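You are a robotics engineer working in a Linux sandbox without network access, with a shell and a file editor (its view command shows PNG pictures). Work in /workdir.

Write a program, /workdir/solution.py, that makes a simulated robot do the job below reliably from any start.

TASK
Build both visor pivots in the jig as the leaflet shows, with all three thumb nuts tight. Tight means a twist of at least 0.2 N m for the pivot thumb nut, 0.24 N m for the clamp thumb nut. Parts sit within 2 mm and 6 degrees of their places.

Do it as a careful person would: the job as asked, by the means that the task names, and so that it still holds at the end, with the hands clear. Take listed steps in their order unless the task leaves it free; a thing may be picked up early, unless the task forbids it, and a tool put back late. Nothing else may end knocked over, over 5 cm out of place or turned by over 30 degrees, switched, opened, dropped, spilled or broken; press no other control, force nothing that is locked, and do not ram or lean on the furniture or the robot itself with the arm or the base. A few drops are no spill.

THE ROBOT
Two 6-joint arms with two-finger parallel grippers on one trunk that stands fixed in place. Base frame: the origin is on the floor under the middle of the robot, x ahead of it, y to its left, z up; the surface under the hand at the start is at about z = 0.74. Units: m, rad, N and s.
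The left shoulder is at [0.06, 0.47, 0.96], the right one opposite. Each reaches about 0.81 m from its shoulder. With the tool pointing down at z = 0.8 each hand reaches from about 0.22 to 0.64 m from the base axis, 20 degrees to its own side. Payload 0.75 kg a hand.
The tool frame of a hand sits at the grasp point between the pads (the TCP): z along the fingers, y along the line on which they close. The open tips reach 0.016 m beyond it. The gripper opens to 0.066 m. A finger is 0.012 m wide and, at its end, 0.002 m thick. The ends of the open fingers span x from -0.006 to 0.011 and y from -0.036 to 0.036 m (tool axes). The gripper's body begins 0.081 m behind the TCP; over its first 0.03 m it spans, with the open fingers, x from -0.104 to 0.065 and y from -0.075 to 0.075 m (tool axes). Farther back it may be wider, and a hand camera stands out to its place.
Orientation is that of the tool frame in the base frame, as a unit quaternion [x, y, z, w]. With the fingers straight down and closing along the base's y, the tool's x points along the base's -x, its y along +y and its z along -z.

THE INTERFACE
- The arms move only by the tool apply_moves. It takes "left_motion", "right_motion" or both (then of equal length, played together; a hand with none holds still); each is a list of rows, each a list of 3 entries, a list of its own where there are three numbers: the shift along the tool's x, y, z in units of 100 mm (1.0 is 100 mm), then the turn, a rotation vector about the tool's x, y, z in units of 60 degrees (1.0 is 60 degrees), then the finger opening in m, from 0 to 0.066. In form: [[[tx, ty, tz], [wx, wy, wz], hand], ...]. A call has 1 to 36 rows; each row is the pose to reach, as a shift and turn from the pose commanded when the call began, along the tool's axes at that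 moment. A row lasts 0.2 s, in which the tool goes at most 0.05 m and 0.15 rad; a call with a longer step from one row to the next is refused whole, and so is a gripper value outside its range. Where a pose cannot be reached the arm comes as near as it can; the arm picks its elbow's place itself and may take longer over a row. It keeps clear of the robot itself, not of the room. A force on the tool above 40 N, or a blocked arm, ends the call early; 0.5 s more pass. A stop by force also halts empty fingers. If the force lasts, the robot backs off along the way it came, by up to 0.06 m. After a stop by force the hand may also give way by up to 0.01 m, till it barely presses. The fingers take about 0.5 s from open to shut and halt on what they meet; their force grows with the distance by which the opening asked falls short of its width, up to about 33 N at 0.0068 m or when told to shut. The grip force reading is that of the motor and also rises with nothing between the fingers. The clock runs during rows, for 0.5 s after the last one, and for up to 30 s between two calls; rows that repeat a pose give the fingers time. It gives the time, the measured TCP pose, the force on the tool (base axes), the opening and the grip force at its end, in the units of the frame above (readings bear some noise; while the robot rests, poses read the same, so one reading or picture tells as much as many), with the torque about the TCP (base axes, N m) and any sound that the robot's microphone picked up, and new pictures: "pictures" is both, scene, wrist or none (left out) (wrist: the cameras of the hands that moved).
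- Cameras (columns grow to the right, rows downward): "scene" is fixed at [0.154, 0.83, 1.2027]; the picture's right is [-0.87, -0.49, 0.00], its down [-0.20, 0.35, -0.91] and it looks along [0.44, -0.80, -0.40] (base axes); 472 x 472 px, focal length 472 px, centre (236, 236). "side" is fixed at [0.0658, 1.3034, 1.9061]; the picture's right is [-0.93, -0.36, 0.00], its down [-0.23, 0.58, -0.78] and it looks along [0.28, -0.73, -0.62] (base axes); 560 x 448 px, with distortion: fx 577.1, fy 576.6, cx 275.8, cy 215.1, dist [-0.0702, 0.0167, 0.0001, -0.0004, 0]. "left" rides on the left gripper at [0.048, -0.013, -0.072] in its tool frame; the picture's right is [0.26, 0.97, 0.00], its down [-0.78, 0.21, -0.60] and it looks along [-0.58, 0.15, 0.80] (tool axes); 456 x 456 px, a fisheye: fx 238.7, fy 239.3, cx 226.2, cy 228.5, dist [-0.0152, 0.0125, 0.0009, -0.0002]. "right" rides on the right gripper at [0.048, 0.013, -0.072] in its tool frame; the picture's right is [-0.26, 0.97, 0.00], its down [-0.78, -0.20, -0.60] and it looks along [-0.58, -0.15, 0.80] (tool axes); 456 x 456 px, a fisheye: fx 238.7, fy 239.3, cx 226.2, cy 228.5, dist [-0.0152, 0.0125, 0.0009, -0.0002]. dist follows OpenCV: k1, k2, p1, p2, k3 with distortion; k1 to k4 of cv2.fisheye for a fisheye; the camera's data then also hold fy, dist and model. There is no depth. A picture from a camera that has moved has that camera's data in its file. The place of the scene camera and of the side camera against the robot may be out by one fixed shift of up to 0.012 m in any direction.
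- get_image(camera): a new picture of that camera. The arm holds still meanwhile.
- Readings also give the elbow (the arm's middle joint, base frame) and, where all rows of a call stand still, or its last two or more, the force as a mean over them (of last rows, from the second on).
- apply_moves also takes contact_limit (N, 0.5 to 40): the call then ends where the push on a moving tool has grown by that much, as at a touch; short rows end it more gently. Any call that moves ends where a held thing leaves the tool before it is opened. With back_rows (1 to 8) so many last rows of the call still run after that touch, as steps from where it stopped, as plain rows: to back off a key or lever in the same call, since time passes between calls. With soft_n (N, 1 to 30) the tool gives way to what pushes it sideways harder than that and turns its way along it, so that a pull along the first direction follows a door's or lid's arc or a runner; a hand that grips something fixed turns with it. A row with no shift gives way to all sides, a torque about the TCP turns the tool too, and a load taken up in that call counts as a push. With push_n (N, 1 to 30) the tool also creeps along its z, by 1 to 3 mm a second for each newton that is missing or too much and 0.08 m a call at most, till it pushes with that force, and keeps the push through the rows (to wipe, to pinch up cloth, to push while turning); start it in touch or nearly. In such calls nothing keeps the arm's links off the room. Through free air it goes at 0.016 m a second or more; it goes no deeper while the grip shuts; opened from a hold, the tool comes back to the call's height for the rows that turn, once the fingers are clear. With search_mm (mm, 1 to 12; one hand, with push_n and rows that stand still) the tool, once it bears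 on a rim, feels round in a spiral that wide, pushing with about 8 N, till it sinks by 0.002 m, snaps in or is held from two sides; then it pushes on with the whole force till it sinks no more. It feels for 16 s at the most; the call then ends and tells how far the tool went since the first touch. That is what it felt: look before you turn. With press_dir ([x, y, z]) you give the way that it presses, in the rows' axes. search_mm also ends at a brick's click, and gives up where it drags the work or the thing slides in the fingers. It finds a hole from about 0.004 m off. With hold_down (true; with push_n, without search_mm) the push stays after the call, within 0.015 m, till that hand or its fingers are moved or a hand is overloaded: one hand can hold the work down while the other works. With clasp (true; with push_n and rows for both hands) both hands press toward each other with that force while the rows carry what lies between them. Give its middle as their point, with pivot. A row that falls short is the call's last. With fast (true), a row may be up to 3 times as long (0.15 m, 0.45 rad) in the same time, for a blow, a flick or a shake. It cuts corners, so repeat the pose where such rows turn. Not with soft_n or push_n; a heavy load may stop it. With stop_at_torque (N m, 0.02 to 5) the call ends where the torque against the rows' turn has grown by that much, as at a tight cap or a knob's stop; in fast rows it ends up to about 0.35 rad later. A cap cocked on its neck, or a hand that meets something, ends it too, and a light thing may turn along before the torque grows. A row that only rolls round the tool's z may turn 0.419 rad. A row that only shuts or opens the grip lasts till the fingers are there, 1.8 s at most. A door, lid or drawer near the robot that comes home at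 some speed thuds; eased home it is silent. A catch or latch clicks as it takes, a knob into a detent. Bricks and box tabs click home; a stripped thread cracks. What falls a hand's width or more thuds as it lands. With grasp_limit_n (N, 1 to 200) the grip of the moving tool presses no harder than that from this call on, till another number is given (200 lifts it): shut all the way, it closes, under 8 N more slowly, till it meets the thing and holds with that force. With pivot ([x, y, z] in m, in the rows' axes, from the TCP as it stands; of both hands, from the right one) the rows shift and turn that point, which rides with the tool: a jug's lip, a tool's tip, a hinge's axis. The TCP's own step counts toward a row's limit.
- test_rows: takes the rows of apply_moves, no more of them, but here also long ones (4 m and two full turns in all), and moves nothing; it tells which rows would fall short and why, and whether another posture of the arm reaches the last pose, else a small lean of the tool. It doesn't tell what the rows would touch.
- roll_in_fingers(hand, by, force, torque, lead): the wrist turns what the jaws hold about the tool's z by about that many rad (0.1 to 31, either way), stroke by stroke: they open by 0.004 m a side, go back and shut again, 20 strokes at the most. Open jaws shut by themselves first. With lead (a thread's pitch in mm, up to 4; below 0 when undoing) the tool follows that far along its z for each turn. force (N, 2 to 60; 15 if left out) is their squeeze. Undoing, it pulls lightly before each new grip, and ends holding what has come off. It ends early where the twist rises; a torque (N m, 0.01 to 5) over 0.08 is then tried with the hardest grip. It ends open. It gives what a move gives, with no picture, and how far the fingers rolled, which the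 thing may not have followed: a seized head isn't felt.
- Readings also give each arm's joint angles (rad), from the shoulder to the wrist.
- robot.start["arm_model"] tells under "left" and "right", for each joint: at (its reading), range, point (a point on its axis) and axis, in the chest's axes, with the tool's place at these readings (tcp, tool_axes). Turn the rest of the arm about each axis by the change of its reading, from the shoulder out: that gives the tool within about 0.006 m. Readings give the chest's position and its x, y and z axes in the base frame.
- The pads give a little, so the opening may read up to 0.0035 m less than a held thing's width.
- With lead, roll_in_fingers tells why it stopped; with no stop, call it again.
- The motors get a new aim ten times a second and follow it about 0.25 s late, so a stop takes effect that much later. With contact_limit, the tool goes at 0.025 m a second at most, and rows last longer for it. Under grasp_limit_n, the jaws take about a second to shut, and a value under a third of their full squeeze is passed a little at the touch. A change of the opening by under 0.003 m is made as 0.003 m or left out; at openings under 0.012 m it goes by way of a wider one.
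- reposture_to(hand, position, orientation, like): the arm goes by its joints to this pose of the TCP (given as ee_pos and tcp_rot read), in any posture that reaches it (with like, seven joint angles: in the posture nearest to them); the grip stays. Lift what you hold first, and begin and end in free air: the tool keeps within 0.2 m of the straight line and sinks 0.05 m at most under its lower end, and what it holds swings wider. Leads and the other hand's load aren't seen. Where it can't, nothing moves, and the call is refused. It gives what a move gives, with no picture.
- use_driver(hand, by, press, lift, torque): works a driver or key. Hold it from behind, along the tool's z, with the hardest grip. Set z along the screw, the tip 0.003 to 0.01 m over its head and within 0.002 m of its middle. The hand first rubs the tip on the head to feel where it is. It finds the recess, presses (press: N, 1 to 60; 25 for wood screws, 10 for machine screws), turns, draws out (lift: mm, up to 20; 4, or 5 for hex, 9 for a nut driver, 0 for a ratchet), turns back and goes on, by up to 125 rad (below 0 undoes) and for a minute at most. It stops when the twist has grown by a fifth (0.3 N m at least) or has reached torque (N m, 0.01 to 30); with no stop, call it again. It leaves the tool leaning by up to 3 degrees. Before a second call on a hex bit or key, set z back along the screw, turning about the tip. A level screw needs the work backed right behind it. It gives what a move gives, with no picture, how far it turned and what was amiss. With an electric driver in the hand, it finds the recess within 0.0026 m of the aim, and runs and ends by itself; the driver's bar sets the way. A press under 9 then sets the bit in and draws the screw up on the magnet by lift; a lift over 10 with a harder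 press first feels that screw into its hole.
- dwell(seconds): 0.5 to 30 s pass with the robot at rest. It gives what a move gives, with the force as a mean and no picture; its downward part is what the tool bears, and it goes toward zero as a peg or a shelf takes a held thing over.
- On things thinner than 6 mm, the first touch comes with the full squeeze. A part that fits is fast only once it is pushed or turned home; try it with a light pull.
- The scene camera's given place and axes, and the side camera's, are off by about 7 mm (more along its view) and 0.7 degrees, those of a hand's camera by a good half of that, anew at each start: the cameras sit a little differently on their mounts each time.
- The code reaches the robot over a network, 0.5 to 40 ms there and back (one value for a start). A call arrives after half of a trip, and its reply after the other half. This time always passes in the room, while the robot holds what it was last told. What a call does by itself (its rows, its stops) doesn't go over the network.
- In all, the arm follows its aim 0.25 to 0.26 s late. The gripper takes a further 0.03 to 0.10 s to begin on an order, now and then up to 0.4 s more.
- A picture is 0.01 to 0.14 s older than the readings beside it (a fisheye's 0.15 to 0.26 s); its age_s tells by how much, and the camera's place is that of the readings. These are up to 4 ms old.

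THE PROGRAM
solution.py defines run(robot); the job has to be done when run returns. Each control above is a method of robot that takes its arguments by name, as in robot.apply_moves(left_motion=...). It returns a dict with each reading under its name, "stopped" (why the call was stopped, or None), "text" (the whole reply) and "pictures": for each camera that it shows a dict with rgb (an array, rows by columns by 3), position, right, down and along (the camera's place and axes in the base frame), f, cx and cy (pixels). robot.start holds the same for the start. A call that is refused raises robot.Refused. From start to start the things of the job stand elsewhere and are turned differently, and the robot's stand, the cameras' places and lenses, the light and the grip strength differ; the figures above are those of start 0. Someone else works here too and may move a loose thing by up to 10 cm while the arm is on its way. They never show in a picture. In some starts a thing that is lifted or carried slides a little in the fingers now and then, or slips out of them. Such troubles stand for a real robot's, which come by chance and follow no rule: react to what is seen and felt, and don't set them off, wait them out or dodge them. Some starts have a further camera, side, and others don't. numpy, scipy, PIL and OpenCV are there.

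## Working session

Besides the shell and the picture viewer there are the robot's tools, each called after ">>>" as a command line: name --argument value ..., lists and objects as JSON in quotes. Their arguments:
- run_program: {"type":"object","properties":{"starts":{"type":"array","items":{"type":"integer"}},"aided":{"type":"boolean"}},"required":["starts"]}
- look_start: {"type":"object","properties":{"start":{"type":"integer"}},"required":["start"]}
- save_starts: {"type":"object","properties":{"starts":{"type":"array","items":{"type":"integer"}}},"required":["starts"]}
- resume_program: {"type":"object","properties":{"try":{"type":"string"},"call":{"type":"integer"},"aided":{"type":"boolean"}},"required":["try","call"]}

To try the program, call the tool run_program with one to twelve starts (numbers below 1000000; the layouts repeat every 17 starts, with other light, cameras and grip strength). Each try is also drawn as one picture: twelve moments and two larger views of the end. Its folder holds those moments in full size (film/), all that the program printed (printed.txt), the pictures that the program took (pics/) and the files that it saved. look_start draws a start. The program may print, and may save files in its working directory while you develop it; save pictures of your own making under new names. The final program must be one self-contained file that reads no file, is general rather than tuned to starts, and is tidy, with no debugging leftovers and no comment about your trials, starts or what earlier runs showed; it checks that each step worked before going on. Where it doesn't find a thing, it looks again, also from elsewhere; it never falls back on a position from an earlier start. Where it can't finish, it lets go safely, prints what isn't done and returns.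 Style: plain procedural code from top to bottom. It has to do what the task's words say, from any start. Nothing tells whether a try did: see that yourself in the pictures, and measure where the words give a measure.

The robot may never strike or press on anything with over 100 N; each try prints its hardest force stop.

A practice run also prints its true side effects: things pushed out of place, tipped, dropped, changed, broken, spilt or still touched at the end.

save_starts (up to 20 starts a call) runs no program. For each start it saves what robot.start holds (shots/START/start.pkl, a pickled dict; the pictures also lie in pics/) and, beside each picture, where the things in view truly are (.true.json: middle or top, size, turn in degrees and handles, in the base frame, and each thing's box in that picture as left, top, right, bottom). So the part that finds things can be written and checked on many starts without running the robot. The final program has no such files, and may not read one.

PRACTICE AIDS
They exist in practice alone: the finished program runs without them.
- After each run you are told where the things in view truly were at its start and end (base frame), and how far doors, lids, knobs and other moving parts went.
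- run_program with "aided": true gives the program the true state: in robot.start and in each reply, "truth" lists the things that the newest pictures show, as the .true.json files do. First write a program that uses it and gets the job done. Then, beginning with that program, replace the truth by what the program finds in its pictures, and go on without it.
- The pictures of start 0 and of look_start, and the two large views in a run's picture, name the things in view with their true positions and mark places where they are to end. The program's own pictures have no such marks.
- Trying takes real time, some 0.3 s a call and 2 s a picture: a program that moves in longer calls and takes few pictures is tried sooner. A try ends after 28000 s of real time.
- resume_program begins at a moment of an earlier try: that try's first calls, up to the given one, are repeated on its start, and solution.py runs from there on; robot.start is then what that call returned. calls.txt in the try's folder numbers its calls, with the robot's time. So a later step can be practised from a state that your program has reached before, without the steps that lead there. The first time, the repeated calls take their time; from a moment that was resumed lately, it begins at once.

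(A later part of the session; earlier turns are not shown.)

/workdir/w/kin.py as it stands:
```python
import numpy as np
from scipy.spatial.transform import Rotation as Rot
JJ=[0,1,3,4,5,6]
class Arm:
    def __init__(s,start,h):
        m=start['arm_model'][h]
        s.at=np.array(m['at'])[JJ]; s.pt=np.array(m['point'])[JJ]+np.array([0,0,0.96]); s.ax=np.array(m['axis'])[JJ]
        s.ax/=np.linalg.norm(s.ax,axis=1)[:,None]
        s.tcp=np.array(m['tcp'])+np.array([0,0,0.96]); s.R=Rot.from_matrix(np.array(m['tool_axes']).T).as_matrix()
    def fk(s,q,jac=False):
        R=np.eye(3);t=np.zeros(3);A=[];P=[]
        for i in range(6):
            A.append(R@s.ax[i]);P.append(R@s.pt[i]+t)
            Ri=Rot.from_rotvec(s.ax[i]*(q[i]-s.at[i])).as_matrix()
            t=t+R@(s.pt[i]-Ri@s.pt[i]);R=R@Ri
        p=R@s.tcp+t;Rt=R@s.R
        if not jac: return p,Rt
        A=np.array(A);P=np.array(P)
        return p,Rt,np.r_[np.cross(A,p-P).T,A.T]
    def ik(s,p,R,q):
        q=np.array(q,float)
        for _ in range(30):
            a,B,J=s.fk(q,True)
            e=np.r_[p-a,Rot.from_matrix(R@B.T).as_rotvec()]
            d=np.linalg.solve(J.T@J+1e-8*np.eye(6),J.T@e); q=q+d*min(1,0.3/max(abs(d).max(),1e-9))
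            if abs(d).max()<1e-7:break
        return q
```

```bash
cd /workdir; cat w/cam.py; cat w/edge0.py; cat w/mont.py; cat w/tab.py
```

```text
import numpy as np, cv2, pickle, json
def rays(c,px):
    px=np.asarray(px,float).reshape(-1,1,2)
    K=np.array([[c['f'],0,c['cx']],[0,c.get('fy',c['f']),c['cy']],[0,0,1.]])
    if c.get('model')=='fisheye': n=cv2.fisheye.undistortPoints(px,K,np.array(c['dist'],float))
    else: n=cv2.undistortPoints(px,K,np.array(c.get('dist',[0,0,0,0,0]),float))
    n=n.reshape(-1,2)
    R=np.array([c['right'],c['down'],c['along']],float)
    d=np.c_[n,np.ones(len(n))]@R
    return d/np.linalg.norm(d,axis=1)[:,None]
def proj(c,P):
    R=np.array([c['right'],c['down'],c['along']],float)
    q=(np.asarray(P,float).reshape(-1,3)-np.array(c['position']))@R.T
    K=np.array([[c['f'],0,c['cx']],[0,c.get('fy',c['f']),c['cy']],[0,0,1.]])
    if c.get('model')=='fisheye':
        r=np.hypot(q[:,0],q[:,1]);th=np.arctan2(r,q[:,2]);k=c['dist']
        td=th*(1+k[0]*th**2+k[1]*th**4+k[2]*th**6+k[3]*th**8)
        s=td/np.maximum(r,1e-12)
        return np.c_[K[0,0]*q[:,0]*s+K[0,2],K[1,1]*q[:,1]*s+K[1,2]]
    return cv2.projectPoints(q,np.zeros(3),np.zeros(3),K,np.array(c.get('dist',[0,0,0,0,0]),float))[0].reshape(-1,2)
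def onz(c,px,z):
    d=rays(c,px);p=np.array(c['position'])
    return p+d*((z-p[2])/d[:,2])[:,None]
def tri(obs):
    A=np.zeros((3,3));b=np.zeros(3)
    for c,px in obs:
        d=rays(c,px)[0];M=np.eye(3)-np.outer(d,d);A+=M;b+=M@np.array(c['position'])
    return np.linalg.solve(A,b)
def start(s): return pickle.load(open(f'/workdir/shots/{s}/start.pkl','rb'))
# development fitter with free dimensions (mm)
import numpy as np, cv2
from scipy.spatial.transform import Rotation as Rot
def Rv(v): return Rot.from_rotvec(v).as_matrix()
def circ(x,y,r,n=16):
    a=(np.arange(n)+.5)*2*np.pi/n; r=r/np.cos(np.pi/n)
    return np.c_[x+r*np.cos(a),y+r*np.sin(a)]
def rrect(x0,x1,y0,y1,r,n=4):
    P=[]
    for k,(x,y) in enumerate(((x1-r,y1-r),(x0+r,y1-r),(x0+r,y0+r),(x1-r,y0+r))):
        a=(k+np.arange(n+1)/n)*np.pi/2; P+=list(np.c_[x+r*np.cos(a),y+r*np.sin(a)])
    return np.array(P)
def pj(c,q):
    r=np.hypot(q[:,0],q[:,1]);th=np.arctan2(r,q[:,2]);k=c['dist'];t2=th*th
    s=th*(1+t2*(k[0]+t2*(k[1]+t2*(k[2]+t2*k[3]))))/np.maximum(r,1e-12)
    return np.c_[c['f']*q[:,0]*s+c['cx'],c['fy']*q[:,1]*s+c['cy']]
def samples(model,eye,ref=None):
    P=[];T=[];K=[];I=[]
    for i,((poly,z0,z1,tag),(rp,rz0,rz1,_)) in enumerate(zip(model,ref or model)):
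        d=np.roll(poly,-1,0)-poly; rd=np.roll(rp,-1,0)-rp
        front=(rd[:,1]*(eye[0]-rp[:,0])-rd[:,0]*(eye[1]-rp[:,1]))>0
        for j in range(len(poly)):
            n=max(1,int(np.linalg.norm(rd[j])/1.5)); s=(np.arange(n)+.5)/n; xy=poly[j]+s[:,None]*d[j]; t=np.r_[d[j],0]
            def add(p,t,k):
                P.append(p);T.append(np.tile(t/np.linalg.norm(t),(len(p),1)));K.append(np.full(len(p),k));I.append(np.full(len(p),i))
            if tag=='hole': add(np.c_[xy,np.full(n,z1)],-t,2);continue
            add(np.c_[xy,np.full(n,z1)],t,1 if front[j] else 0)
            if front[j]: add(np.c_[xy,np.full(n,z0)],t,3)
            if front[j]!=front[j-1]:
                m=max(1,int((rz1-rz0)/1.5)); zz=z0+(z1-z0)*(np.arange(m)+.5)/m
                add(np.c_[np.tile(poly[j],(m,1)),zz],np.array([0,0,-1. if front[j] else 1.]),4)
    return np.vstack(P),np.vstack(T),np.concatenate(K),np.concatenate(I)
def hidden(model,P,eye,skip=None,grow=0.0):
    hid=np.zeros(len(P),bool);D=eye-P
    for i,(poly,z0,z1,tag) in enumerate(model):
        if tag=='hole':continue
        d=np.roll(poly,-1,0)-poly;n=np.c_[d[:,1],-d[:,0],np.zeros(len(d))];n/=np.linalg.norm(n,axis=1)[:,None]
        o=np.r_[(n[:,:2]*poly).sum(1)+grow,z1-0.05,-z0+0.05];n=np.r_[n,[[0,0,1],[0,0,-1]]]
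        a=o-P@n.T;b=D@n.T;b[abs(b)<1e-9]=1e-9;t=a/b
        h=np.maximum(np.where(b<0,t,0).max(1),0)<np.minimum(np.where(b>0,t,1).min(1),1)-1e-4
        if skip is not None:h&=skip!=i
        hid|=h
    return hid
def measure(pic,model,R,t,reach,use,ok=None):
    eye=-R.T@t;P,T,K,I=samples(model,eye)
    pol=use(K,I)*1;vis=~hidden(model,P,eye,I,0.5)&(pol!=0)
    u=pj(pic,P@R.T+t);v=pj(pic,(P+T*.1)@R.T+t)-u;v/=np.linalg.norm(v,axis=1)[:,None];n=np.c_[-v[:,1],v[:,0]]
    s=np.arange(-reach-1,reach+1.01,.25)
    xy=(u[:,None]+s[None,:,None]*n[:,None]).astype(np.float32)
    if 'f32' not in pic: pic['f32']=cv2.GaussianBlur(pic['rgb'].astype(np.float32),(0,0),0.5)
    pr=cv2.remap(pic['f32'],xy[...,0],xy[...,1],cv2.INTER_CUBIC)
    g=np.linalg.norm(pr[:,4:]-pr[:,:-4],axis=2);s=s[2:-2]
    dl=(pr[:,4:]-pr[:,:-4]).sum(2);g=np.where((abs(pol)==2)[:,None]&(dl*pol[:,None]<0),0,g)
    pk=np.zeros_like(g,bool);pk[:,1:-1]=(g[:,1:-1]>=g[:,2:])&(g[:,1:-1]>=g[:,:-2])
    sc=np.sqrt(g)*2*pk*np.exp(-.5*(s/reach)**2)
    j=sc.argmax(1).clip(1,len(s)-2);r=np.arange(len(j));a,b,c=g[r,j-1],g[r,j],g[r,j+1]
    off=s[j]+.25*(.5*(a-c)/np.minimum(a-2*b+c,-1e-6)).clip(-1,1)
    w=vis*(sc[r,j]>2)*np.minimum(b/20,1)*(u.min(1)>5)*(u.max(1)<450)*(np.hypot(u[:,0]-228,u[:,1]-228)<235)
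    if ok is not None: w=w*ok[u[:,1].clip(0,455).astype(int),u[:,0].clip(0,455).astype(int)]
    return P,n,u+n*off[:,None],w,K,I
def fit(pic,model,R,t,use,sched=(6,4,3,2,2,1.5,1.5),prior=(8,0.06),ok=None):
    R0,t0=R,t
    for reach in sched:
        P,n,m,w,K,I=measure(pic,model,R,t,reach,use,ok)
        for it in range(4):
            q=P@R.T;u=pj(pic,q+t);e=((m-u)*n).sum(1)
            G=np.stack([((pj(pic,q+t+np.eye(3)[k]*.01)-u)*n).sum(1)/.01 for k in range(3)],1)
            J=np.c_[G,np.cross(q,G)];W=w/(1+(e/(reach*.3))**2)**2
            Pi=np.diag([1/prior[0]**2]*3+[1/prior[1]**2]*3)
            d=np.linalg.solve(J.T@(J*W[:,None])+Pi,J.T@(W*e)-Pi@np.r_[t-t0,Rot.from_matrix(R@R0.T).as_rotvec()])
            t=t+d[:3];R=Rv(d[3:])@R
    return R,t,(W.sum()/max((w>0).sum(),1),np.sqrt((W*e*e).sum()/W.sum()))
def draw(pic,model,R,t,s=3,pad=12,use=None,g=0.6):
    eye=-R.T@t;P,T,K,I=samples(model,eye);vis=~hidden(model,P,eye,I)
    if use: vis&=use(K,I)!=0
    u=pj(pic,P[vis]@R.T+t);a=np.maximum(u.min(0)-pad,0).astype(int);b=np.minimum(u.max(0)+pad,455).astype(int)
    im=cv2.resize(pic['rgb'][a[1]:b[1],a[0]:b[0],::-1],None,fx=s,fy=s,interpolation=cv2.INTER_CUBIC);im=((im/255.)**g*255).astype(np.uint8)
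    for p in (u-a+.5)*s-.5: cv2.circle(im,(int(round(p[0])),int(round(p[1]))),1 if s>2 else 0,(0,0,255),-1)
    return im
def cam_obj(pic,pos,yaw):
    Rc=np.array([pic['right'],pic['down'],pic['along']]);Rc=Rot.from_matrix(Rc).as_matrix()
    return Rc@Rv([0,0,yaw]),Rc@(np.array(pos)-pic['position'])*1e3
def refine(views,make,par,free,use,rounds=4,verbose=True):
    from scipy.optimize import least_squares
    for rd in range(rounds):
        ref=make(par);H=np.zeros((len(free),)*2);gv=np.zeros(len(free))
        for v in views:
            v['R'],v['t'],v['q']=fit(v['pic'],ref,v['R'],v['t'],use,(2,1.5,1.5),(30,.3),v.get('ok'))
            R,t=v['R'],v['t'];P,n,m,w,K,I=measure(v['pic'],ref,R,t,2 if rd<2 else 1.5,use,v.get('ok'));eye=-R.T@t
            q=P@R.T;u=pj(v['pic'],q+t);e=((m-u)*n).sum(1);W=w/(1+(e/(.9 if rd<2 else .5))**2)**2
            G=np.stack([((pj(v['pic'],q+t+np.eye(3)[k]*.01)-u)*n).sum(1)/.01 for k in range(3)],1)
            A=np.c_[G,np.cross(q,G)];Gm=G@R
            B=np.stack([((samples(make({**par,f:par[f]+.01}),eye,ref)[0]-P)*Gm).sum(1)/.01 for f in free],1)
            AA=np.linalg.inv(A.T@(A*W[:,None])+np.diag([1e-4]*3+[10]*3));AB=A.T@(B*W[:,None])
            H+=B.T@(B*W[:,None])-AB.T@AA@AB;gv+=B.T@(W*e)-AB.T@AA@(A.T@(W*e))
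        d=np.linalg.solve(H+np.eye(len(free))*1.0,gv)
        for f,x in zip(free,d):par[f]+=x
    if verbose: print(' '.join('%s=%.2f'%(f,par[f]) for f in free));print('q',np.round(np.mean([v['q'] for v in views],0),2))
    return par

def coarse(pic,model,R,t,use,chan,rng=30,yaws=(-.06,0,.06),scales=(.94,1,1.06)):
    g=cv2.GaussianBlur(chan.astype(np.float32),(0,0),1.5);gx=cv2.Sobel(g,-1,1,0)/8;gy=cv2.Sobel(g,-1,0,1)/8
    m=np.hypot(gx,gy);k=1/(m+np.percentile(m,90));gx=np.pad(gx*k,rng+1);gy=np.pad(gy*k,rng+1)
    eye=-R.T@t;P,T,K,I=samples(model,eye);pol=use(K,I);vis=~hidden(model,P,eye,I,0.5)&(abs(pol)==2);P,T,pol=P[vis],T[vis],pol[vis]/2
    c=P.mean(0);best=(-1e9,)
    for a in yaws:
      for sc in scales:
        R1=R@Rv([0,0,a]);cc=(R@c+t)*sc;t1=cc-R1@c
        u=pj(pic,P@R1.T+t1);v=pj(pic,(P+T*.1)@R1.T+t1)-u;v/=np.linalg.norm(v,axis=1)[:,None];n=np.c_[-v[:,1],v[:,0]]*pol[:,None]
        S=np.zeros((2*rng+1,)*2,np.float32)
        for (x,y),nn in zip(np.round(u).astype(int),n):
            if 0<=x<456 and 0<=y<456:S+=nn[0]*gx[y+1:y+2*rng+2,x+1:x+2*rng+2]+nn[1]*gy[y+1:y+2*rng+2,x+1:x+2*rng+2]
        y,x=np.unravel_index(S.argmax(),S.shape)
        if S.max()>best[0]:best=(S.max(),R1,t1,cc,x-rng,y-rng)
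    _,R1,t1,cc,dx,dy=best
    w=Rv(np.array([-dy,dx,0])/pic['f'])
    return w@R1,w@t1
def rpoly(V,r,n=4):
    V=np.array(V,float);P=[]
    for i in range(len(V)):
        a=V[i]-V[i-1];b=V[(i+1)%len(V)]-V[i];a/=np.linalg.norm(a);b/=np.linalg.norm(b)
        a0=np.arctan2(-a[0],a[1]);da=np.arctan2(a[0]*b[1]-a[1]*b[0],a@b);rr=r[i] if np.ndim(r) else r
        c=V[i]-a*rr*np.tan(da/2)+rr*np.array([-a[1],a[0]]);an=a0+da*np.arange(n+1)/n
        P+=list(c+rr*np.c_[np.cos(an),np.sin(an)])
    return np.array(P)
import sys,cv2,numpy as np
def mont(files,out,cols=3,scale=1.0):
    ims=[cv2.imread(f) if isinstance(f,str) else f for f in files]
    ims=[cv2.resize(i,None,fx=scale,fy=scale,interpolation=cv2.INTER_CUBIC if scale>1 else cv2.INTER_AREA) for i in ims]
    h=max(i.shape[0] for i in ims);w=max(i.shape[1] for i in ims)
    rows=(len(ims)+cols-1)//cols
    M=np.zeros((rows*h,cols*w,3),np.uint8)
    for k,i in enumerate(ims):
        M[k//cols*h:k//cols*h+i.shape[0],k%cols*w:k%cols*w+i.shape[1]]=i
    cv2.imwrite(out,M)
if __name__=='__main__':
    mont(sys.argv[4:],sys.argv[1],int(sys.argv[2]),float(sys.argv[3]))
import json,glob,pickle
for s in range(17):
    T={}
    for f in glob.glob(f'shots/{s}/pics/*.true.json'):
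        for t in json.load(open(f))['things']:
            T[(t['name'],tuple(t['centre']))]=t
    d=pickle.load(open(f'shots/{s}/start.pkl','rb'))
    print('---',s,len(T),d['left_ee_pos'],d['right_ee_pos'],d['arm_model']['left']['point'][1],d['chest position'])
    print(' | '.join(f"{t['name'].replace('pivot ','')[:7]} {t['centre'][0]:.3f},{t['centre'][1]:.3f},{t['foot_top_z'][0]:.3f} y{t['yaw']:.0f}"+(f" T{t['tilt']}" if t['tilt'] else '') for k,t in sorted(T.items())))
    if s==0: print({t['name']:t['size'] for t in T.values()})
```

```bash
cd /workdir; python w/tab.py; ls start0/pics runs runs/004_start16 runs/004_start16/pics | head -120
```

```text
--- 0 16 [0.2815, 0.0704, 1.0583] [0.3531, -0.224, 0.9904] [0.06, 0.47, 0.0] [0.0, 0.0, 0.9599]
back pl 0.415,-0.255,0.748 y-88 | back pl 0.421,0.226,0.748 y151 | buffer 0.353,0.330,0.740 y-162 | buffer 0.428,-0.169,0.740 y65 | clamp t 0.453,-0.396,0.748 y-89 | pawl 0.606,0.204,0.748 y-171 | pawl 0.623,-0.327,0.740 y-1 T17 | cover 0.591,0.415,0.748 y154 | cover 0.601,-0.220,0.748 y-154 | jig 0.505,-0.012,0.740 y-24 | thumb n 0.541,-0.316,0.748 y155 | thumb n 0.574,0.302,0.748 y87 | ratchet 0.508,-0.212,0.748 y160 | ratchet 0.538,0.171,0.740 y94 T16 | release 0.342,-0.415,0.740 y85 | release 0.475,0.405,0.748 y-106
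{'pivot jig': [0.26, 0.1, 0.043], 'back plate': [0.104, 0.055, 0.037], 'ratchet wheel': [0.037, 0.037, 0.009], 'pawl': [0.04, 0.012, 0.009], 'buffer': [0.013, 0.012, 0.009], 'release catch': [0.056, 0.012, 0.016], 'pivot cover': [0.084, 0.055, 0.008], 'pivot thumb nut': [0.026, 0.026, 0.011], 'clamp thumb nut': [0.032, 0.032, 0.016]}
--- 1 16 [0.2841, 0.0585, 1.0558] [0.2609, -0.1272, 1.0791] [0.06, 0.47, 0.0] [0.0001, -0.0, 0.96]
back pl 0.354,-0.375,0.748 y42 | back pl 0.371,0.209,0.748 y89 | buffer 0.293,0.338,0.740 y39 | buffer 0.552,-0.422,0.748 y-33 | clamp t 0.471,-0.426,0.748 y46 | pawl 0.441,-0.355,0.748 y-95 | pawl 0.455,0.374,0.748 y-73 | cover 0.515,-0.304,0.748 y-93 | cover 0.586,0.359,0.739 y-83 T12 | jig 0.476,-0.048,0.740 y134 | thumb n 0.374,-0.289,0.748 y-162 | thumb n 0.583,0.125,0.740 y44 | ratchet 0.295,0.154,0.740 y95 | ratchet 0.325,-0.274,0.748 y-3 | release 0.304,-0.215,0.740 y-103 | release 0.496,0.191,0.748 y96
--- 2 16 [0.3833, 0.294, 1.0715] [0.3482, -0.0625, 0.9776] [0.06, 0.47, 0.0] [-0.0, -0.0, 0.9601]
back pl 0.333,0.404,0.748 y9 | back pl 0.337,-0.093,0.748 y-87 | buffer 0.478,-0.268,0.748 y78 | buffer 0.588,0.392,0.740 y-140 | clamp t 0.439,-0.025,0.738 y-8 T28 | pawl 0.379,-0.190,0.748 y25 | pawl 0.406,0.516,0.748 y139 | cover 0.455,0.434,0.748 y-68 | cover 0.530,-0.100,0.748 y-91 | jig 0.481,0.202,0.740 y-156 | thumb n 0.531,-0.190,0.748 y-89 | thumb n 0.571,0.489,0.737 y117 T29 | ratchet 0.307,-0.198,0.740 y93 | ratchet 0.544,0.578,0.737 y143 T25 | release 0.318,0.542,0.748 y-55 | release 0.353,-0.254,0.748 y-32
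--- 3 16 [0.3739, 0.1885, 1.0262] [0.3387, -0.1025, 1.0293] [0.06, 0.47, 0.0] [0.0, 0.0002, 0.9602]
back pl 0.339,-0.173,0.748 y142 | back pl 0.349,0.329,0.748 y98 | buffer 0.419,-0.326,0.748 y-177 | buffer 0.465,0.459,0.748 y54 | clamp t 0.485,-0.127,0.738 y-16 T21 | pawl 0.331,0.457,0.748 y121 | pawl 0.578,-0.287,0.740 y66 T21 | cover 0.489,-0.286,0.748 y43 | cover 0.539,0.284,0.748 y56 | jig 0.546,-0.005,0.740 y0 | thumb n 0.383,-0.287,0.748 y174 | thumb n 0.435,0.222,0.748 y-5 | ratchet 0.427,0.266,0.748 y92 | ratchet 0.496,-0.186,0.748 y-99 | release 0.300,-0.378,0.740 y123 | release 0.402,0.465,0.740 y32 T22
--- 4 16 [0.3889, 0.1532, 0.9576] [0.3105, -0.1715, 1.0693] [0.06, 0.47, 0.0] [0.0001, -0.0001, 0.96]
back pl 0.360,-0.275,0.739 y113 T13 | back pl 0.425,0.263,0.748 y90 | buffer 0.408,-0.436,0.740 y69 | buffer 0.417,0.400,0.748 y76 | clamp t 0.550,-0.390,0.748 y-87 | pawl 0.433,-0.212,0.748 y-5 | pawl 0.607,0.313,0.748 y130 | cover 0.565,-0.230,0.748 y-85 | cover 0.616,0.176,0.740 y69 T8 | jig 0.507,0.035,0.740 y-13 | thumb n 0.446,-0.310,0.748 y-172 | thumb n 0.543,0.381,0.748 y-74 | ratchet 0.499,-0.310,0.748 y157 | ratchet 0.505,0.213,0.748 y88 | release 0.367,0.364,0.740 y-126 T16 | release 0.474,-0.411,0.748 y175
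--- 5 16 [0.3387, 0.1017, 1.033] [0.4437, -0.259, 0.9877] [0.06, 0.47, 0.0] [-0.0001, -0.0, 0.9601]
back pl 0.325,0.203,0.748 y-144 | back pl 0.365,-0.305,0.748 y-88 | buffer 0.300,-0.391,0.740 y-99 | buffer 0.322,0.328,0.748 y171 | clamp t 0.304,-0.295,0.739 y9 T20 | pawl 0.421,0.235,0.748 y109 | pawl 0.561,-0.392,0.748 y-54 | cover 0.520,-0.305,0.748 y-92 | cover 0.549,0.168,0.748 y-139 | jig 0.531,-0.032,0.740 y-84 | thumb n 0.353,0.388,0.740 y-111 | thumb n 0.382,-0.394,0.748 y99 | ratchet 0.445,-0.280,0.748 y-90 | ratchet 0.494,0.369,0.737 y128 T26 | release 0.389,-0.484,0.740 y-19 T22 | release 0.498,0.285,0.748 y74
--- 6 16 [0.3279, 0.1349, 1.0606] [0.3707, -0.1941, 1.0237] [0.06, 0.47, 0.0] [0.0001, -0.0001, 0.9599]
back pl 0.365,-0.205,0.748 y-88 | back pl 0.418,0.337,0.748 y176 | buffer 0.370,-0.116,0.740 y-137 | buffer 0.396,0.451,0.748 y11 | clamp t 0.459,-0.322,0.748 y-33 | pawl 0.311,0.240,0.740 y-1 T13 | pawl 0.446,-0.257,0.748 y-94 | cover 0.514,-0.173,0.748 y79 | cover 0.546,0.255,0.748 y76 | jig 0.460,0.050,0.740 y-90 | thumb n 0.422,0.217,0.737 y-42 T23 | thumb n 0.520,-0.295,0.748 y-90 | ratchet 0.445,-0.180,0.748 y-90 | ratchet 0.522,0.462,0.748 y76 | release 0.391,-0.297,0.748 y-49 | release 0.567,0.378,0.740 y-20 T16
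--- 7 16 [0.3316, 0.1246, 1.0339] [0.3223, -0.1472, 1.035] [0.06, 0.47, 0.0] [0.0, -0.0001, 0.9599]
back pl 0.316,-0.227,0.748 y-89 | back pl 0.440,0.474,0.748 y-122 | buffer 0.306,-0.342,0.740 y126 | buffer 0.346,0.482,0.748 y-116 | clamp t 0.588,-0.335,0.738 y34 T14 | pawl 0.293,0.242,0.740 y122 | pawl 0.392,-0.298,0.748 y147 | cover 0.542,-0.213,0.748 y145 | cover 0.557,0.288,0.748 y178 | jig 0.464,0.109,0.740 y149 | thumb n 0.400,0.387,0.748 y78 | thumb n 0.463,-0.178,0.748 y92 | ratchet 0.381,-0.251,0.748 y-1 | ratchet 0.565,0.457,0.748 y-79 | release 0.434,-0.358,0.748 y103 | release 0.585,0.341,0.740 y6 T12
--- 8 16 [0.3343, 0.1181, 1.0361] [0.3232, -0.1445, 1.0087] [0.06, 0.47, 0.0] [0.0001, 0.0002, 0.9601]
back pl 0.382,0.187,0.748 y170 | back pl 0.396,-0.219,0.748 y83 | buffer 0.454,-0.419,0.748 y163 | buffer 0.637,0.355,0.740 y-24 | clamp t 0.622,-0.366,0.740 y-55 | pawl 0.350,0.343,0.738 y-68 T37 | pawl 0.554,-0.290,0.748 y-21 | cover 0.577,-0.213,0.748 y94 | cover 0.625,0.183,0.740 y98 T10 | jig 0.510,0.000,0.740 y-90 | thumb n 0.472,0.383,0.748 y3 | thumb n 0.551,-0.348,0.748 y-90 | ratchet 0.497,-0.218,0.748 y-121 | ratchet 0.577,0.286,0.748 y-143 | release 0.418,-0.361,0.748 y49 | release 0.532,0.383,0.748 y87
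--- 9 16 [0.4222, 0.2651, 1.0015] [0.3363, -0.1104, 1.0214] [0.06, 0.47, 0.0] [0.0001, -0.0001, 0.9601]
back pl 0.345,-0.116,0.748 y156 | back pl 0.453,0.326,0.748 y-166 | buffer 0.304,0.328,0.740 y-81 | buffer 0.476,-0.340,0.740 y121 | clamp t 0.433,-0.344,0.740 y104 | pawl 0.315,0.294,0.748 y-18 | pawl 0.465,-0.237,0.748 y46 | cover 0.534,-0.135,0.748 y90 | cover 0.583,0.403,0.740 y-91 T10 | jig 0.460,0.118,0.740 y-126 | thumb n 0.311,0.370,0.736 y122 T43 | thumb n 0.537,-0.222,0.748 y-17 | ratchet 0.383,-0.217,0.748 y156 | ratchet 0.490,0.521,0.748 y121 | release 0.298,-0.208,0.740 y89 | release 0.303,0.442,0.740 y-154 T12
--- 10 16 [0.3612, 0.2116, 1.0558] [0.2843, -0.0566, 1.0678] [0.06, 0.47, 0.0] [0.0001, -0.0, 0.9602]
back pl 0.342,0.511,0.748 y-54 | back pl 0.386,-0.082,0.748 y84 | buffer 0.358,0.370,0.748 y128 | buffer 0.543,-0.272,0.748 y2 | clamp t 0.557,-0.025,0.739 y-101 T23 | pawl 0.334,0.324,0.740 y167 T90 | pawl 0.376,-0.195,0.748 y101 | cover 0.479,0.328,0.739 y-145 T9 | cover 0.557,-0.191,0.748 y-159 | jig 0.420,0.074,0.740 y176 | thumb n 0.312,-0.190,0.738 y168 T32 | thumb n 0.570,0.562,0.740 y-154 | ratchet 0.449,-0.077,0.748 y-91 | ratchet 0.589,0.460,0.740 y20 | release 0.309,-0.293,0.740 y47 T10 | release 0.457,0.582,0.748 y-132
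--- 11 16 [0.345, 0.2368, 1.0436] [0.3387, -0.1027, 1.0217] [0.06, 0.47, 0.0] [-0.0, 0.0, 0.96]
back pl 0.379,-0.083,0.748 y-126 | back pl 0.381,0.355,0.748 y-106 | buffer 0.528,0.526,0.748 y96 | buffer 0.538,-0.028,0.740 y-79 | clamp t 0.528,-0.257,0.748 y-106 | pawl 0.341,0.504,0.740 y92 | pawl 0.469,-0.168,0.748 y166 | cover 0.562,-0.106,0.748 y-91 | cover 0.596,0.450,0.748 y168 | jig 0.513,0.084,0.740 y-163 | thumb n 0.522,0.574,0.748 y86 | thumb n 0.563,-0.196,0.748 y-89 | ratchet 0.474,-0.073,0.748 y-124 | ratchet 0.611,0.544,0.748 y-41 | release 0.376,-0.222,0.748 y115 | release 0.489,0.401,0.748 y30
--- 12 16 [0.2886, 0.0291, 1.0434] [0.3574, -0.2177, 1.0574] [0.06, 0.47, 0.0] [-0.0002, -0.0, 0.96]
back pl 0.318,-0.301,0.748 y139 | back pl 0.349,0.137,0.748 y175 | buffer 0.290,0.252,0.740 y-89 | buffer 0.319,-0.216,0.740 y-165 | clamp t 0.320,-0.464,0.748 y38 | pawl 0.313,-0.391,0.748 y5 | pawl 0.547,0.388,0.740 y151 | cover 0.511,0.298,0.748 y-91 | cover 0.537,-0.319,0.748 y-94 | jig 0.428,-0.132,0.740 y175 | thumb n 0.411,0.316,0.748 y37 | thumb n 0.419,-0.378,0.748 y-46 | ratchet 0.296,0.205,0.740 y10 | ratchet 0.420,-0.289,0.748 y-92 | release 0.415,-0.440,0.748 y-5 | release 0.460,0.265,0.748 y85
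--- 13 16 [0.3712, 0.1933, 1.0037] [0.3328, -0.1199, 1.0292] [0.06, 0.47, 0.0] [-0.0001, -0.0001, 0.96]
back pl 0.288,0.293,0.748 y-107 | back pl 0.314,-0.169,0.748 y-94 | buffer 0.319,-0.332,0.748 y73 | buffer 0.517,0.266,0.740 y40 | clamp t 0.386,-0.345,0.748 y51 | pawl 0.289,0.448,0.748 y-177 | pawl 0.508,-0.151,0.748 y-156 | cover 0.466,-0.249,0.748 y60 | cover 0.524,0.441,0.740 y-160 T8 | jig 0.425,0.089,0.740 y158 | thumb n 0.289,-0.247,0.748 y-94 | thumb n 0.307,0.394,0.748 y-178 | ratchet 0.277,0.520,0.748 y-173 | ratchet 0.396,-0.152,0.748 y-96 | release 0.255,-0.342,0.740 y83 T13 | release 0.387,0.434,0.748 y-9
--- 14 16 [0.3517, 0.2269, 1.0418] [0.3337, -0.1169, 0.979] [0.06, 0.47, 0.0] [0.0, 0.0002, 0.9602]
back pl 0.356,0.385,0.748 y-135 | back pl 0.397,-0.161,0.748 y-166 | buffer 0.414,0.603,0.740 y157 T180 | buffer 0.519,-0.241,0.748 y87 | clamp t 0.475,-0.287,0.737 y-65 T24 | pawl 0.566,-0.192,0.740 y-87 | pawl 0.586,0.517,0.740 y3 | cover 0.497,-0.109,0.748 y-93 | cover 0.520,0.405,0.748 y88 | jig 0.473,0.122,0.740 y119 | thumb n 0.496,-0.199,0.748 y-91 | thumb n 0.587,0.468,0.740 y-147 | ratchet 0.423,-0.083,0.748 y-91 | ratchet 0.427,0.505,0.748 y-177 | release 0.304,-0.251,0.748 y37 | release 0.487,0.322,0.740 y-174
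--- 15 16 [0.2779, 0.0842, 1.0605] [0.2662, -0.1151, 1.0834] [0.06, 0.47, 0.0] [-0.0001, 0.0, 0.9599]
back pl 0.327,-0.204,0.748 y-102 | back pl 0.432,0.376,0.748 y-46 | buffer 0.330,-0.386,0.740 y28 | buffer 0.428,0.216,0.740 y70 | clamp t 0.508,-0.375,0.748 y-15 | pawl 0.392,0.283,0.748 y-136 | pawl 0.395,-0.272,0.748 y-18 | cover 0.505,0.244,0.739 y-167 T12 | cover 0.534,-0.192,0.748 y-12 | jig 0.484,0.027,0.740 y5 | thumb n 0.368,0.463,0.748 y-173 | thumb n 0.523,-0.298,0.748 y41 | ratchet 0.449,-0.176,0.748 y-105 | ratchet 0.580,0.421,0.740 y58 | release 0.311,0.483,0.748 y135 | release 0.409,-0.397,0.740 y78
--- 16 16 [0.3374, 0.1072, 1.0354] [0.359, -0.2152, 1.0283] [0.06, 0.47, 0.0] [0.0, 0.0001, 0.96]
back pl 0.333,-0.175,0.748 y122 | back pl 0.340,0.279,0.748 y-103 | buffer 0.432,0.216,0.740 y36 | buffer 0.477,-0.387,0.740 y29 | clamp t 0.320,-0.387,0.738 y-19 T19 | pawl 0.365,-0.270,0.748 y-89 | pawl 0.420,0.280,0.748 y-65 | cover 0.542,0.315,0.748 y60 | cover 0.571,-0.300,0.739 y-79 T13 | jig 0.460,0.050,0.740 y-90 | thumb n 0.401,-0.284,0.748 y177 | thumb n 0.462,0.374,0.748 y96 | ratchet 0.445,-0.180,0.748 y-90 | ratchet 0.485,0.471,0.748 y36 | release 0.342,0.465,0.748 y-102 | release 0.367,-0.330,0.748 y0
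runs:
002_start0
003_start0
003_start1
004_start16
004_start6
005_start16
006_start16

runs/004_start16:
calls.txt
dbg.txt
film
film.png
log.pkl
pics
printed.txt
solution.py

runs/004_start16/pics:
000_left.json
000_left.png
000_right.json
000_right.png
000_scene.json
000_scene.png
000_side.json
000_side.png
005_left.json
005_left.png
008_left.json
008_left.png
012_left.json
012_left.png
016_left.json
016_left.png
019_left.json
019_left.png
023_left.json
023_left.png
027_left.json
027_left.png
030_left.json
030_left.png
034_left.json
034_left.png
038_left.json
038_left.png
041_left.json
041_left.png
045_left.json
045_left.png
049_left.json
049_left.png
052_left.json
052_left.png
056_left.json
056_left.png
060_left.json
060_left.png
064_left.json
064_left.png
067_left.json
067_left.png
071_left.json
071_left.png
075_left.json
075_left.png
079_left.json
079_left.png
082_left.json
082_left.png
086_left.json
086_left.png
090_left.json
090_left.png
094_left.json
094_left.png
097_left.json
097_left.png
101_left.json
101_left.png
105_left.json
105_left.png
109_left.json
109_left.png
112_left.json
112_left.png
116_left.json
116_left.png
119_left.json
119_left.png
123_left.json
123_left.png
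127_left.json
127_left.png
130_left.json
130_left.png
134_left.json
134_left.png
137_left.json
137_left.png
141_left.json
141_left.png
144_left.json
144_left.png
147_left.json
147_left.png
151_left.json
151_left.png
154_left.json
154_left.png
158_left.json
158_left.png
161_left.json
161_left.png
165_left.json
165_left.png
168_left.json
168_left.png
```

View /workdir/start0/pics/000_scene.png

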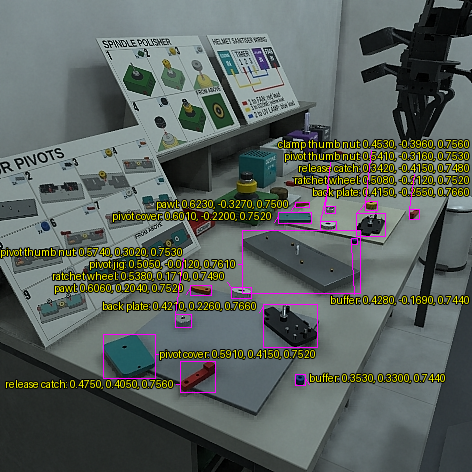

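View /workdir/start0/pics/000_side.png

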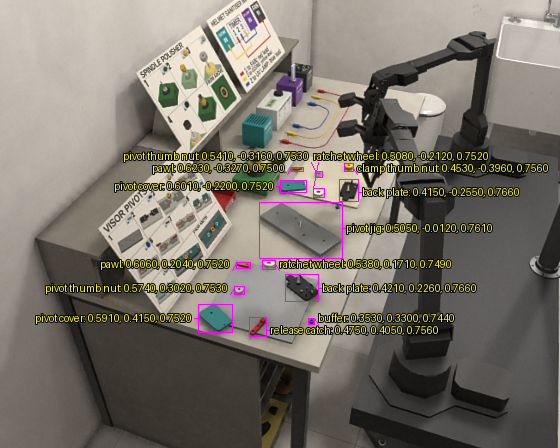

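```bash
cd /workdir; head -c 2500 runs/006_start16/dbg.txt; echo; cat w/cal1.py | head -60; python - <<'E'
import pickle
L=pickle.load(open('runs/004_start16/log.pkl','rb'))
r=L[5]['r'];print(r.keys());print(r['text']);print(L[0]['r']['arm_model']['left'])
for e in L:
    if e['r'].get('pictures') and e['h']:
        p=e['r']['pictures']['left'];print({k:v for k,v in p.items() if k!='rgb'});break
E
```

```text
1 sync left t 1.3 cmd [0.4  0.25 0.95] err [ -1.4  -1.3 -14.2] [1.15 1.6  0.11] F [7.9, -6.3, 0.4] T [0.06, 0.15, 0.01] o 0.066 0.1 None []
2  left t 2.6 cmd [0.535 0.165 0.87 ] err [-3.9  3.8 -9.8] [0.8  1.03 0.  ] F [-12.5, 8.4, -0.8] T [-0.01, -0.12, -0.03] o 0.0 25.8 None ["left joints allow a turn about the tool's z of: [3.491, -2.443]"]
3 push left t 4.8 cmd [0.535 0.165 0.765] err [-0.1  1.7 -3.1] [0.46 0.46 0.  ] F [3.7, -1.7, 2.6] T [0.15, 0.16, -0.03] o 0.0 25.3 None ["left joints allow a turn about the tool's z of: [3.491, -2.443]"]
4 push left t 5.9 cmd [0.531 0.165 0.765] err [ -1.7   2.8 -11. ] [0.8  1.03 0.  ] F [12.6, -7.5, 5.1] T [0.16, 0.22, 0.0] o 0.0 26.1 None ["left joints allow a turn about the tool's z of: [3.491, -2.443]"]
5 push left t 7.0 cmd [0.527 0.165 0.765] err [  1.1   3.4 -10.9] [0.46 0.57 0.11] F [16.5, -8.7, 3.1] T [0.01, 0.17, -0.02] o 0.0 25.8 None ["left joints allow a turn about the tool's z of: [3.491, -2.443]"]
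6 push left t 8.1 cmd [0.523 0.165 0.765] err [  1.9   4.6 -10.9] [0.46 0.46 0.23] F [13.7, -6.5, 1.7] T [-0.01, 0.04, -0.03] o 0.0 25.4 None ["left joints allow a turn about the tool's z of: [3.491, -2.443]"]
7 push left t 9.2 cmd [0.519 0.165 0.765] err [  2.7   5.6 -10.8] [0.57 0.46 0.34] F [18.5, -9.0, 2.1] T [0.07, 0.3, 0.03] o 0.0 25.7 None ["left joints allow a turn about the tool's z of: [3.491, -2.443]"]
8 push left t 10.3 cmd [0.515 0.165 0.765] err [  5.6   5.9 -10.5] [ 0.34 -0.11  0.46] F [24.5, -11.1, -0.3] T [0.07, 0.32, 0.03] o 0.0 25.6 None ["left joints allow a turn about the tool's z of: [3.665, -2.443]"]
9 push left t 11.5 cmd [0.511 0.165 0.765] err [  6.7   7.  -10.5] [ 0.46 -0.11  0.69] F [24.6, -11.6, -1.1] T [0.04, 0.31, 0.02] o 0.0 25.8 None ["left joints allow a turn about the tool's z of: [3.665, -2.443]"]
10 push left t 12.6 cmd [0.507 0.165 0.765] err [  9.    8.  -10.3] [ 0.34 -0.23  0.92] F [23.5, -9.7, -0.3] T [0.04, 0.33, 0.11] o 0.0 25.4 None ["left joints allow a turn about the tool's z of: [3.665, -2.443]"]
11 push left t 13.7 cmd [0.503 0.165 0.765] err [  9.1   9.2 -10.1] [ 0.46 -0.23  1.03] F [23.2, -8.3, -1.0] T [0.02, 0.28, 0.08] o 0.0 25.3 None ["left joints allow a turn about the tool's z of: [3.665, -2.443]"]
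12 push left t 14.8 cmd [0.499 0.165 0.765] err [ 10.1  10.1 -10.2] [ 0.46 -0.34  1.15] F [24.5, -7.3, -1.5] T [0.03, 0.32, 0.12] o 0.0 25.6 None ["left joints allow a turn about the tool's z of: [3.665, -2.443]"]
13 push left t 15.9 cmd [0.495 0.165 0.765] err
import sys;sys.path.insert(0,'w')
from edge0 import *
from kin import *
import pickle
from scipy.optimize import least_squares
np.set_printoptions(suppress=True,precision=1,linewidth=200)
VP=pickle.load(open('w/platefit.pkl','rb'))[1];VJ=pickle.load(open('w/jigfit.pkl','rb'))[1]
for run,c,yaw in(('004_start16',(0.34,0.279),-103),('004_start6',(0.418,0.337),176)):
    L=pickle.load(open(f'runs/{run}/log.pkl','rb'));A=Arm(L[0]['r'],'left');a=np.radians(yaw)
    obj=[(np.array([c[0]-.008*np.cos(a),c[1]-.008*np.sin(a),.748]),a),(np.array([.46,.05,.74]),-np.pi/2)]
    D=[]
    for k,V in enumerate((VP,VJ)):
        for v in V:
            if v['run']!=run or v['q'][0]<(.35,.45)[k]:continue
            r=L[v['i']]['r'];pic=r['pictures']['left'];q=np.array(r['left_joint angles'])[JJ]
            Rc=Rot.from_matrix(np.array([pic['right'],pic['down'],pic['along']]).T).as_matrix()
            p,R=np.array(r['left_ee_pos']),Rot.from_quat(r['left_tcp_rot']).as_matrix()
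            D.append(dict(k=k,i=v['i'],q=q,Rco=v['R'],tco=v['t']/1e3,Rtc=R.T@Rc,ttc=R.T@(pic['position']-p),fkerr=A.fk(q)[0]-p))
    Rtc=Rot.from_matrix([d['Rtc'] for d in D]).mean().as_matrix();ttc=np.mean([d['ttc'] for d in D],0);print('mount',ttc*1e3,Rot.from_matrix(Rtc).as_rotvec()*1e3,'fk',np.abs([d['fkerr'] for d in D]).max(0)*1e3)
    def grav(q):
        p,R,J=A.fk(q,True);w=p-R[:,2]*.12
        return (J[:3].T+np.cross(J[3:].T,w-p))@[0,0,-1.]
    for d in D:d['g']=grav(d['q'])
    def res(x,mode,raw=False):
        out=[]
        for d in D:
            p,R=A.fk(d['q']+x[:6]+x[18:24]*d['g']*(mode>0)+x[24:30]*np.tanh(d['g']/.01)*(mode>1))
            Rc=R@Rtc@Rv(x[9:12]);pc=p+R@(ttc+x[6:9])
            o,a=obj[d['k']];o=o+np.r_[x[12+3*d['k']:14+3*d['k']],0];Ro=Rv([0,0,a+x[14+3*d['k']]])
            oc=Ro.T@(pc-o); near=np.r_[oc[:2]*(d['k']==1),0.01]
            out.append(np.r_[(pc+Rc@(d['tco']+d['Rco']@near)-o-Ro@near)*1e3,np.degrees(Rot.from_matrix(Rc@d['Rco']@Ro.T).as_rotvec())*2])
        if raw:return np.array(out)
        return np.r_[np.ravel(out),x[:6]/.05,x[6:9]/.004,x[9:12]/.007,x[12:18]/[.0005,.0005,.008,.0005,.0005,.008],x[18:24]/.2,x[24:30]/.02]
    print('raw',res(np.zeros(30),0,True).mean(0),res(np.zeros(30),0,True).std(0))
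    for mode in(0,1,2):
        s=least_squares(res,np.zeros(30),args=(mode,),loss='soft_l1');x=s.x*1e3
        print(mode,'off',x[:6],'cam',x[6:12],'g',x[18:24],'bl',x[24:30],'rms',res(s.x,mode,True).std(0))
    if run=='004_start16':
        for d,r in zip(D,res(s.x,2,True)):print(d['i'],np.round(d['q'],1),r)
dict_keys(['stopped', 'text', 'time', 'left_ee_pos', 'left_tcp_rot', 'left_ft_force', 'left_torque', 'left_opening', 'left_grip_force', 'left_joint angles', 'left_elbow', 'right_ee_pos', 'right_tcp_rot', 'right_ft_force', 'right_torque', 'right_opening', 'right_grip_force', 'right_joint angles', 'right_elbow', "left joints allow a turn about the tool's z of", 'chest position', 'chest axes', 'truth', 'pictures'])
time: 8.0
left_ee_pos: [0.3386, 0.2936, 0.8641]
left_tcp_rot: [0.866, 0.499, -0.01, -0.019]
left_ft_force: [-1.5, 1.6, -5.2]
left_torque: [-0.06, -0.11, 0.0]
left_opening: 0.066
left_grip_force: 0.1
left_joint angles: [0.565, 0.145, 0.0, 2.089, -0.002, 0.951, -1.531]
left_elbow: [0.1461, 0.4151, 1.248]
right_ee_pos: [0.3586, -0.2152, 1.0282]
right_tcp_rot: [-0.001, 1.0, -0.002, -0.004]
right_ft_force: [0.7, 0.3, -0.4]
right_torque: [-0.01, -0.03, -0.01]
right_opening: 0.066
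right_grip_force: 0.1
right_joint angles: [0.705, 0.12, 0.0, 1.525, 0.003, 1.504, 0.703]
right_elbow: [0.1329, -0.408, 1.2511]
left joints allow a turn about the tool's z of: [1.396, -4.538]
chest position: [0.0, 0.0001, 0.96]
chest axes: [[1.0, 0.0, 0.0], [0.0, 1.0, 0.0], [0.0, 0.0, 1.0]]
{'at': [0.91752, 0.355, 0.0, 1.16693, 0.00175, 1.63572, 0.91665], 'range': [[-3.05433, 3.05433], [-1.81514, 1.22173], [0.0, 0.0], [0.03491, 3.10669], [-3.05433, 3.05433], [-1.8326, 2.19911], [-3.05433, 3.05433]], 'point': [[0.06, 0.47, -0.048], [0.06, 0.47, 0.0], [0.06, 0.47, 0.0], [0.1573, 0.3429, 0.2606], [0.2787, 0.1842, 0.2703], [0.3395, 0.1049, 0.2752], [0.3383, 0.1061, 0.1705]], 'axis': [[0.0, 0.0, -1.0], [0.7941, 0.6078, 0.0], [0.0, 0.0, 0.0], [0.7941, 0.6078, 0.0], [-0.6071, 0.7931, -0.0487], [0.7941, 0.6078, -0.0017], [0.0111, -0.0118, 0.9999]], 'slides': [False, False, False, False, False, False, False], 'tcp': [0.3373, 0.1073, 0.0755], 'tool_axes': [[-0.9999, 0.0, 0.0103], [0.0001, 0.9999, 0.0118], [-0.0103, 0.0118, -0.9999]]}
{'position': array([0.3588, 0.3375, 0.8811]), 'right': array([ 0.9655, -0.2603, -0.0051]), 'down': array([-0.2061, -0.7761,  0.5959]), 'along': array([-0.1591, -0.5744, -0.803 ]), 'f': 238.7, 'cx': 226.2, 'cy': 228.5, 'fy': 239.3, 'dist': array([-0.0152,  0.0125,  0.0009, -0.0002]), 'model': 'fisheye', 'age_s': 0.191}
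```

View /workdir/start0/pics/000_right.png

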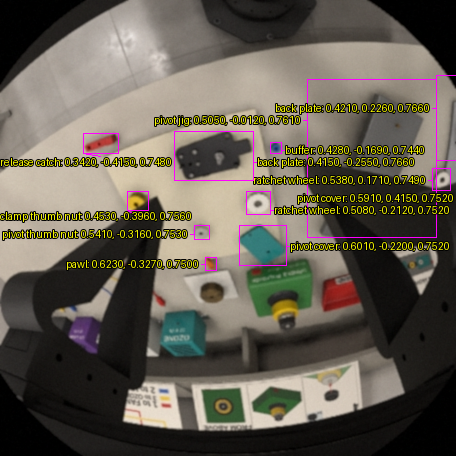

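```bash
cd /workdir; export OMP_NUM_THREADS=1 OPENBLAS_NUM_THREADS=1; cat > w/an2.py <<'E'
import sys;sys.path.insert(0,'w')
from kin import *
import pickle
np.set_printoptions(suppress=True,precision=2,linewidth=200)
for run in ('003_start0','003_start1','004_start16','004_start6'):
    L=pickle.load(open(f'runs/{run}/log.pkl','rb'))
    for h in ('left','right'):
        A=Arm(L[0]['r'],h);X=[];Y=[];Q=[]
        for e in L[1:]:
            if e['h']!=h:continue
            r=e['r'];q=np.array(r[h+'_joint angles'])[JJ]
            q=A.ik(np.array(r[h+'_ee_pos']),Rot.from_quat(r[h+'_tcp_rot']).as_matrix(),q)
            qc=A.ik(e['p'],e['R'],q);J=A.fk(q,True)[2]
            if abs(qc-q).max()>.06: continue
            X.append(qc-q);Y.append(J.T@np.r_[r[h+'_ft_force'],r[h+'_torque']]);Q.append(q)
        if len(X)<10:continue
        X=np.array(X);Y=np.array(Y);out=[]
        for j in range(6):
            M=np.c_[Y[:,j],np.ones(len(X))];c=np.linalg.lstsq(M,X[:,j],rcond=None)[0]
            out.append((1/c[0],c[1]*1e3,np.std(X[:,j]-M@c)*1e3,X[:,j].std()*1e3))
        print(run,h,len(X));print(np.array(out).T)
E
python w/an2.py
```

```text
Traceback (most recent call last):
  File "/workdir/w/an2.py", line 8, in <module>
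    A=Arm(L[0]['r'],h);X=[];Y=[];Q=[]
  File "/workdir/w/kin.py", line 6, in __init__
    m=start['arm_model'][h]
      ~~~~~^^^^^^^^^^^^^
KeyError: 'arm_model'
```

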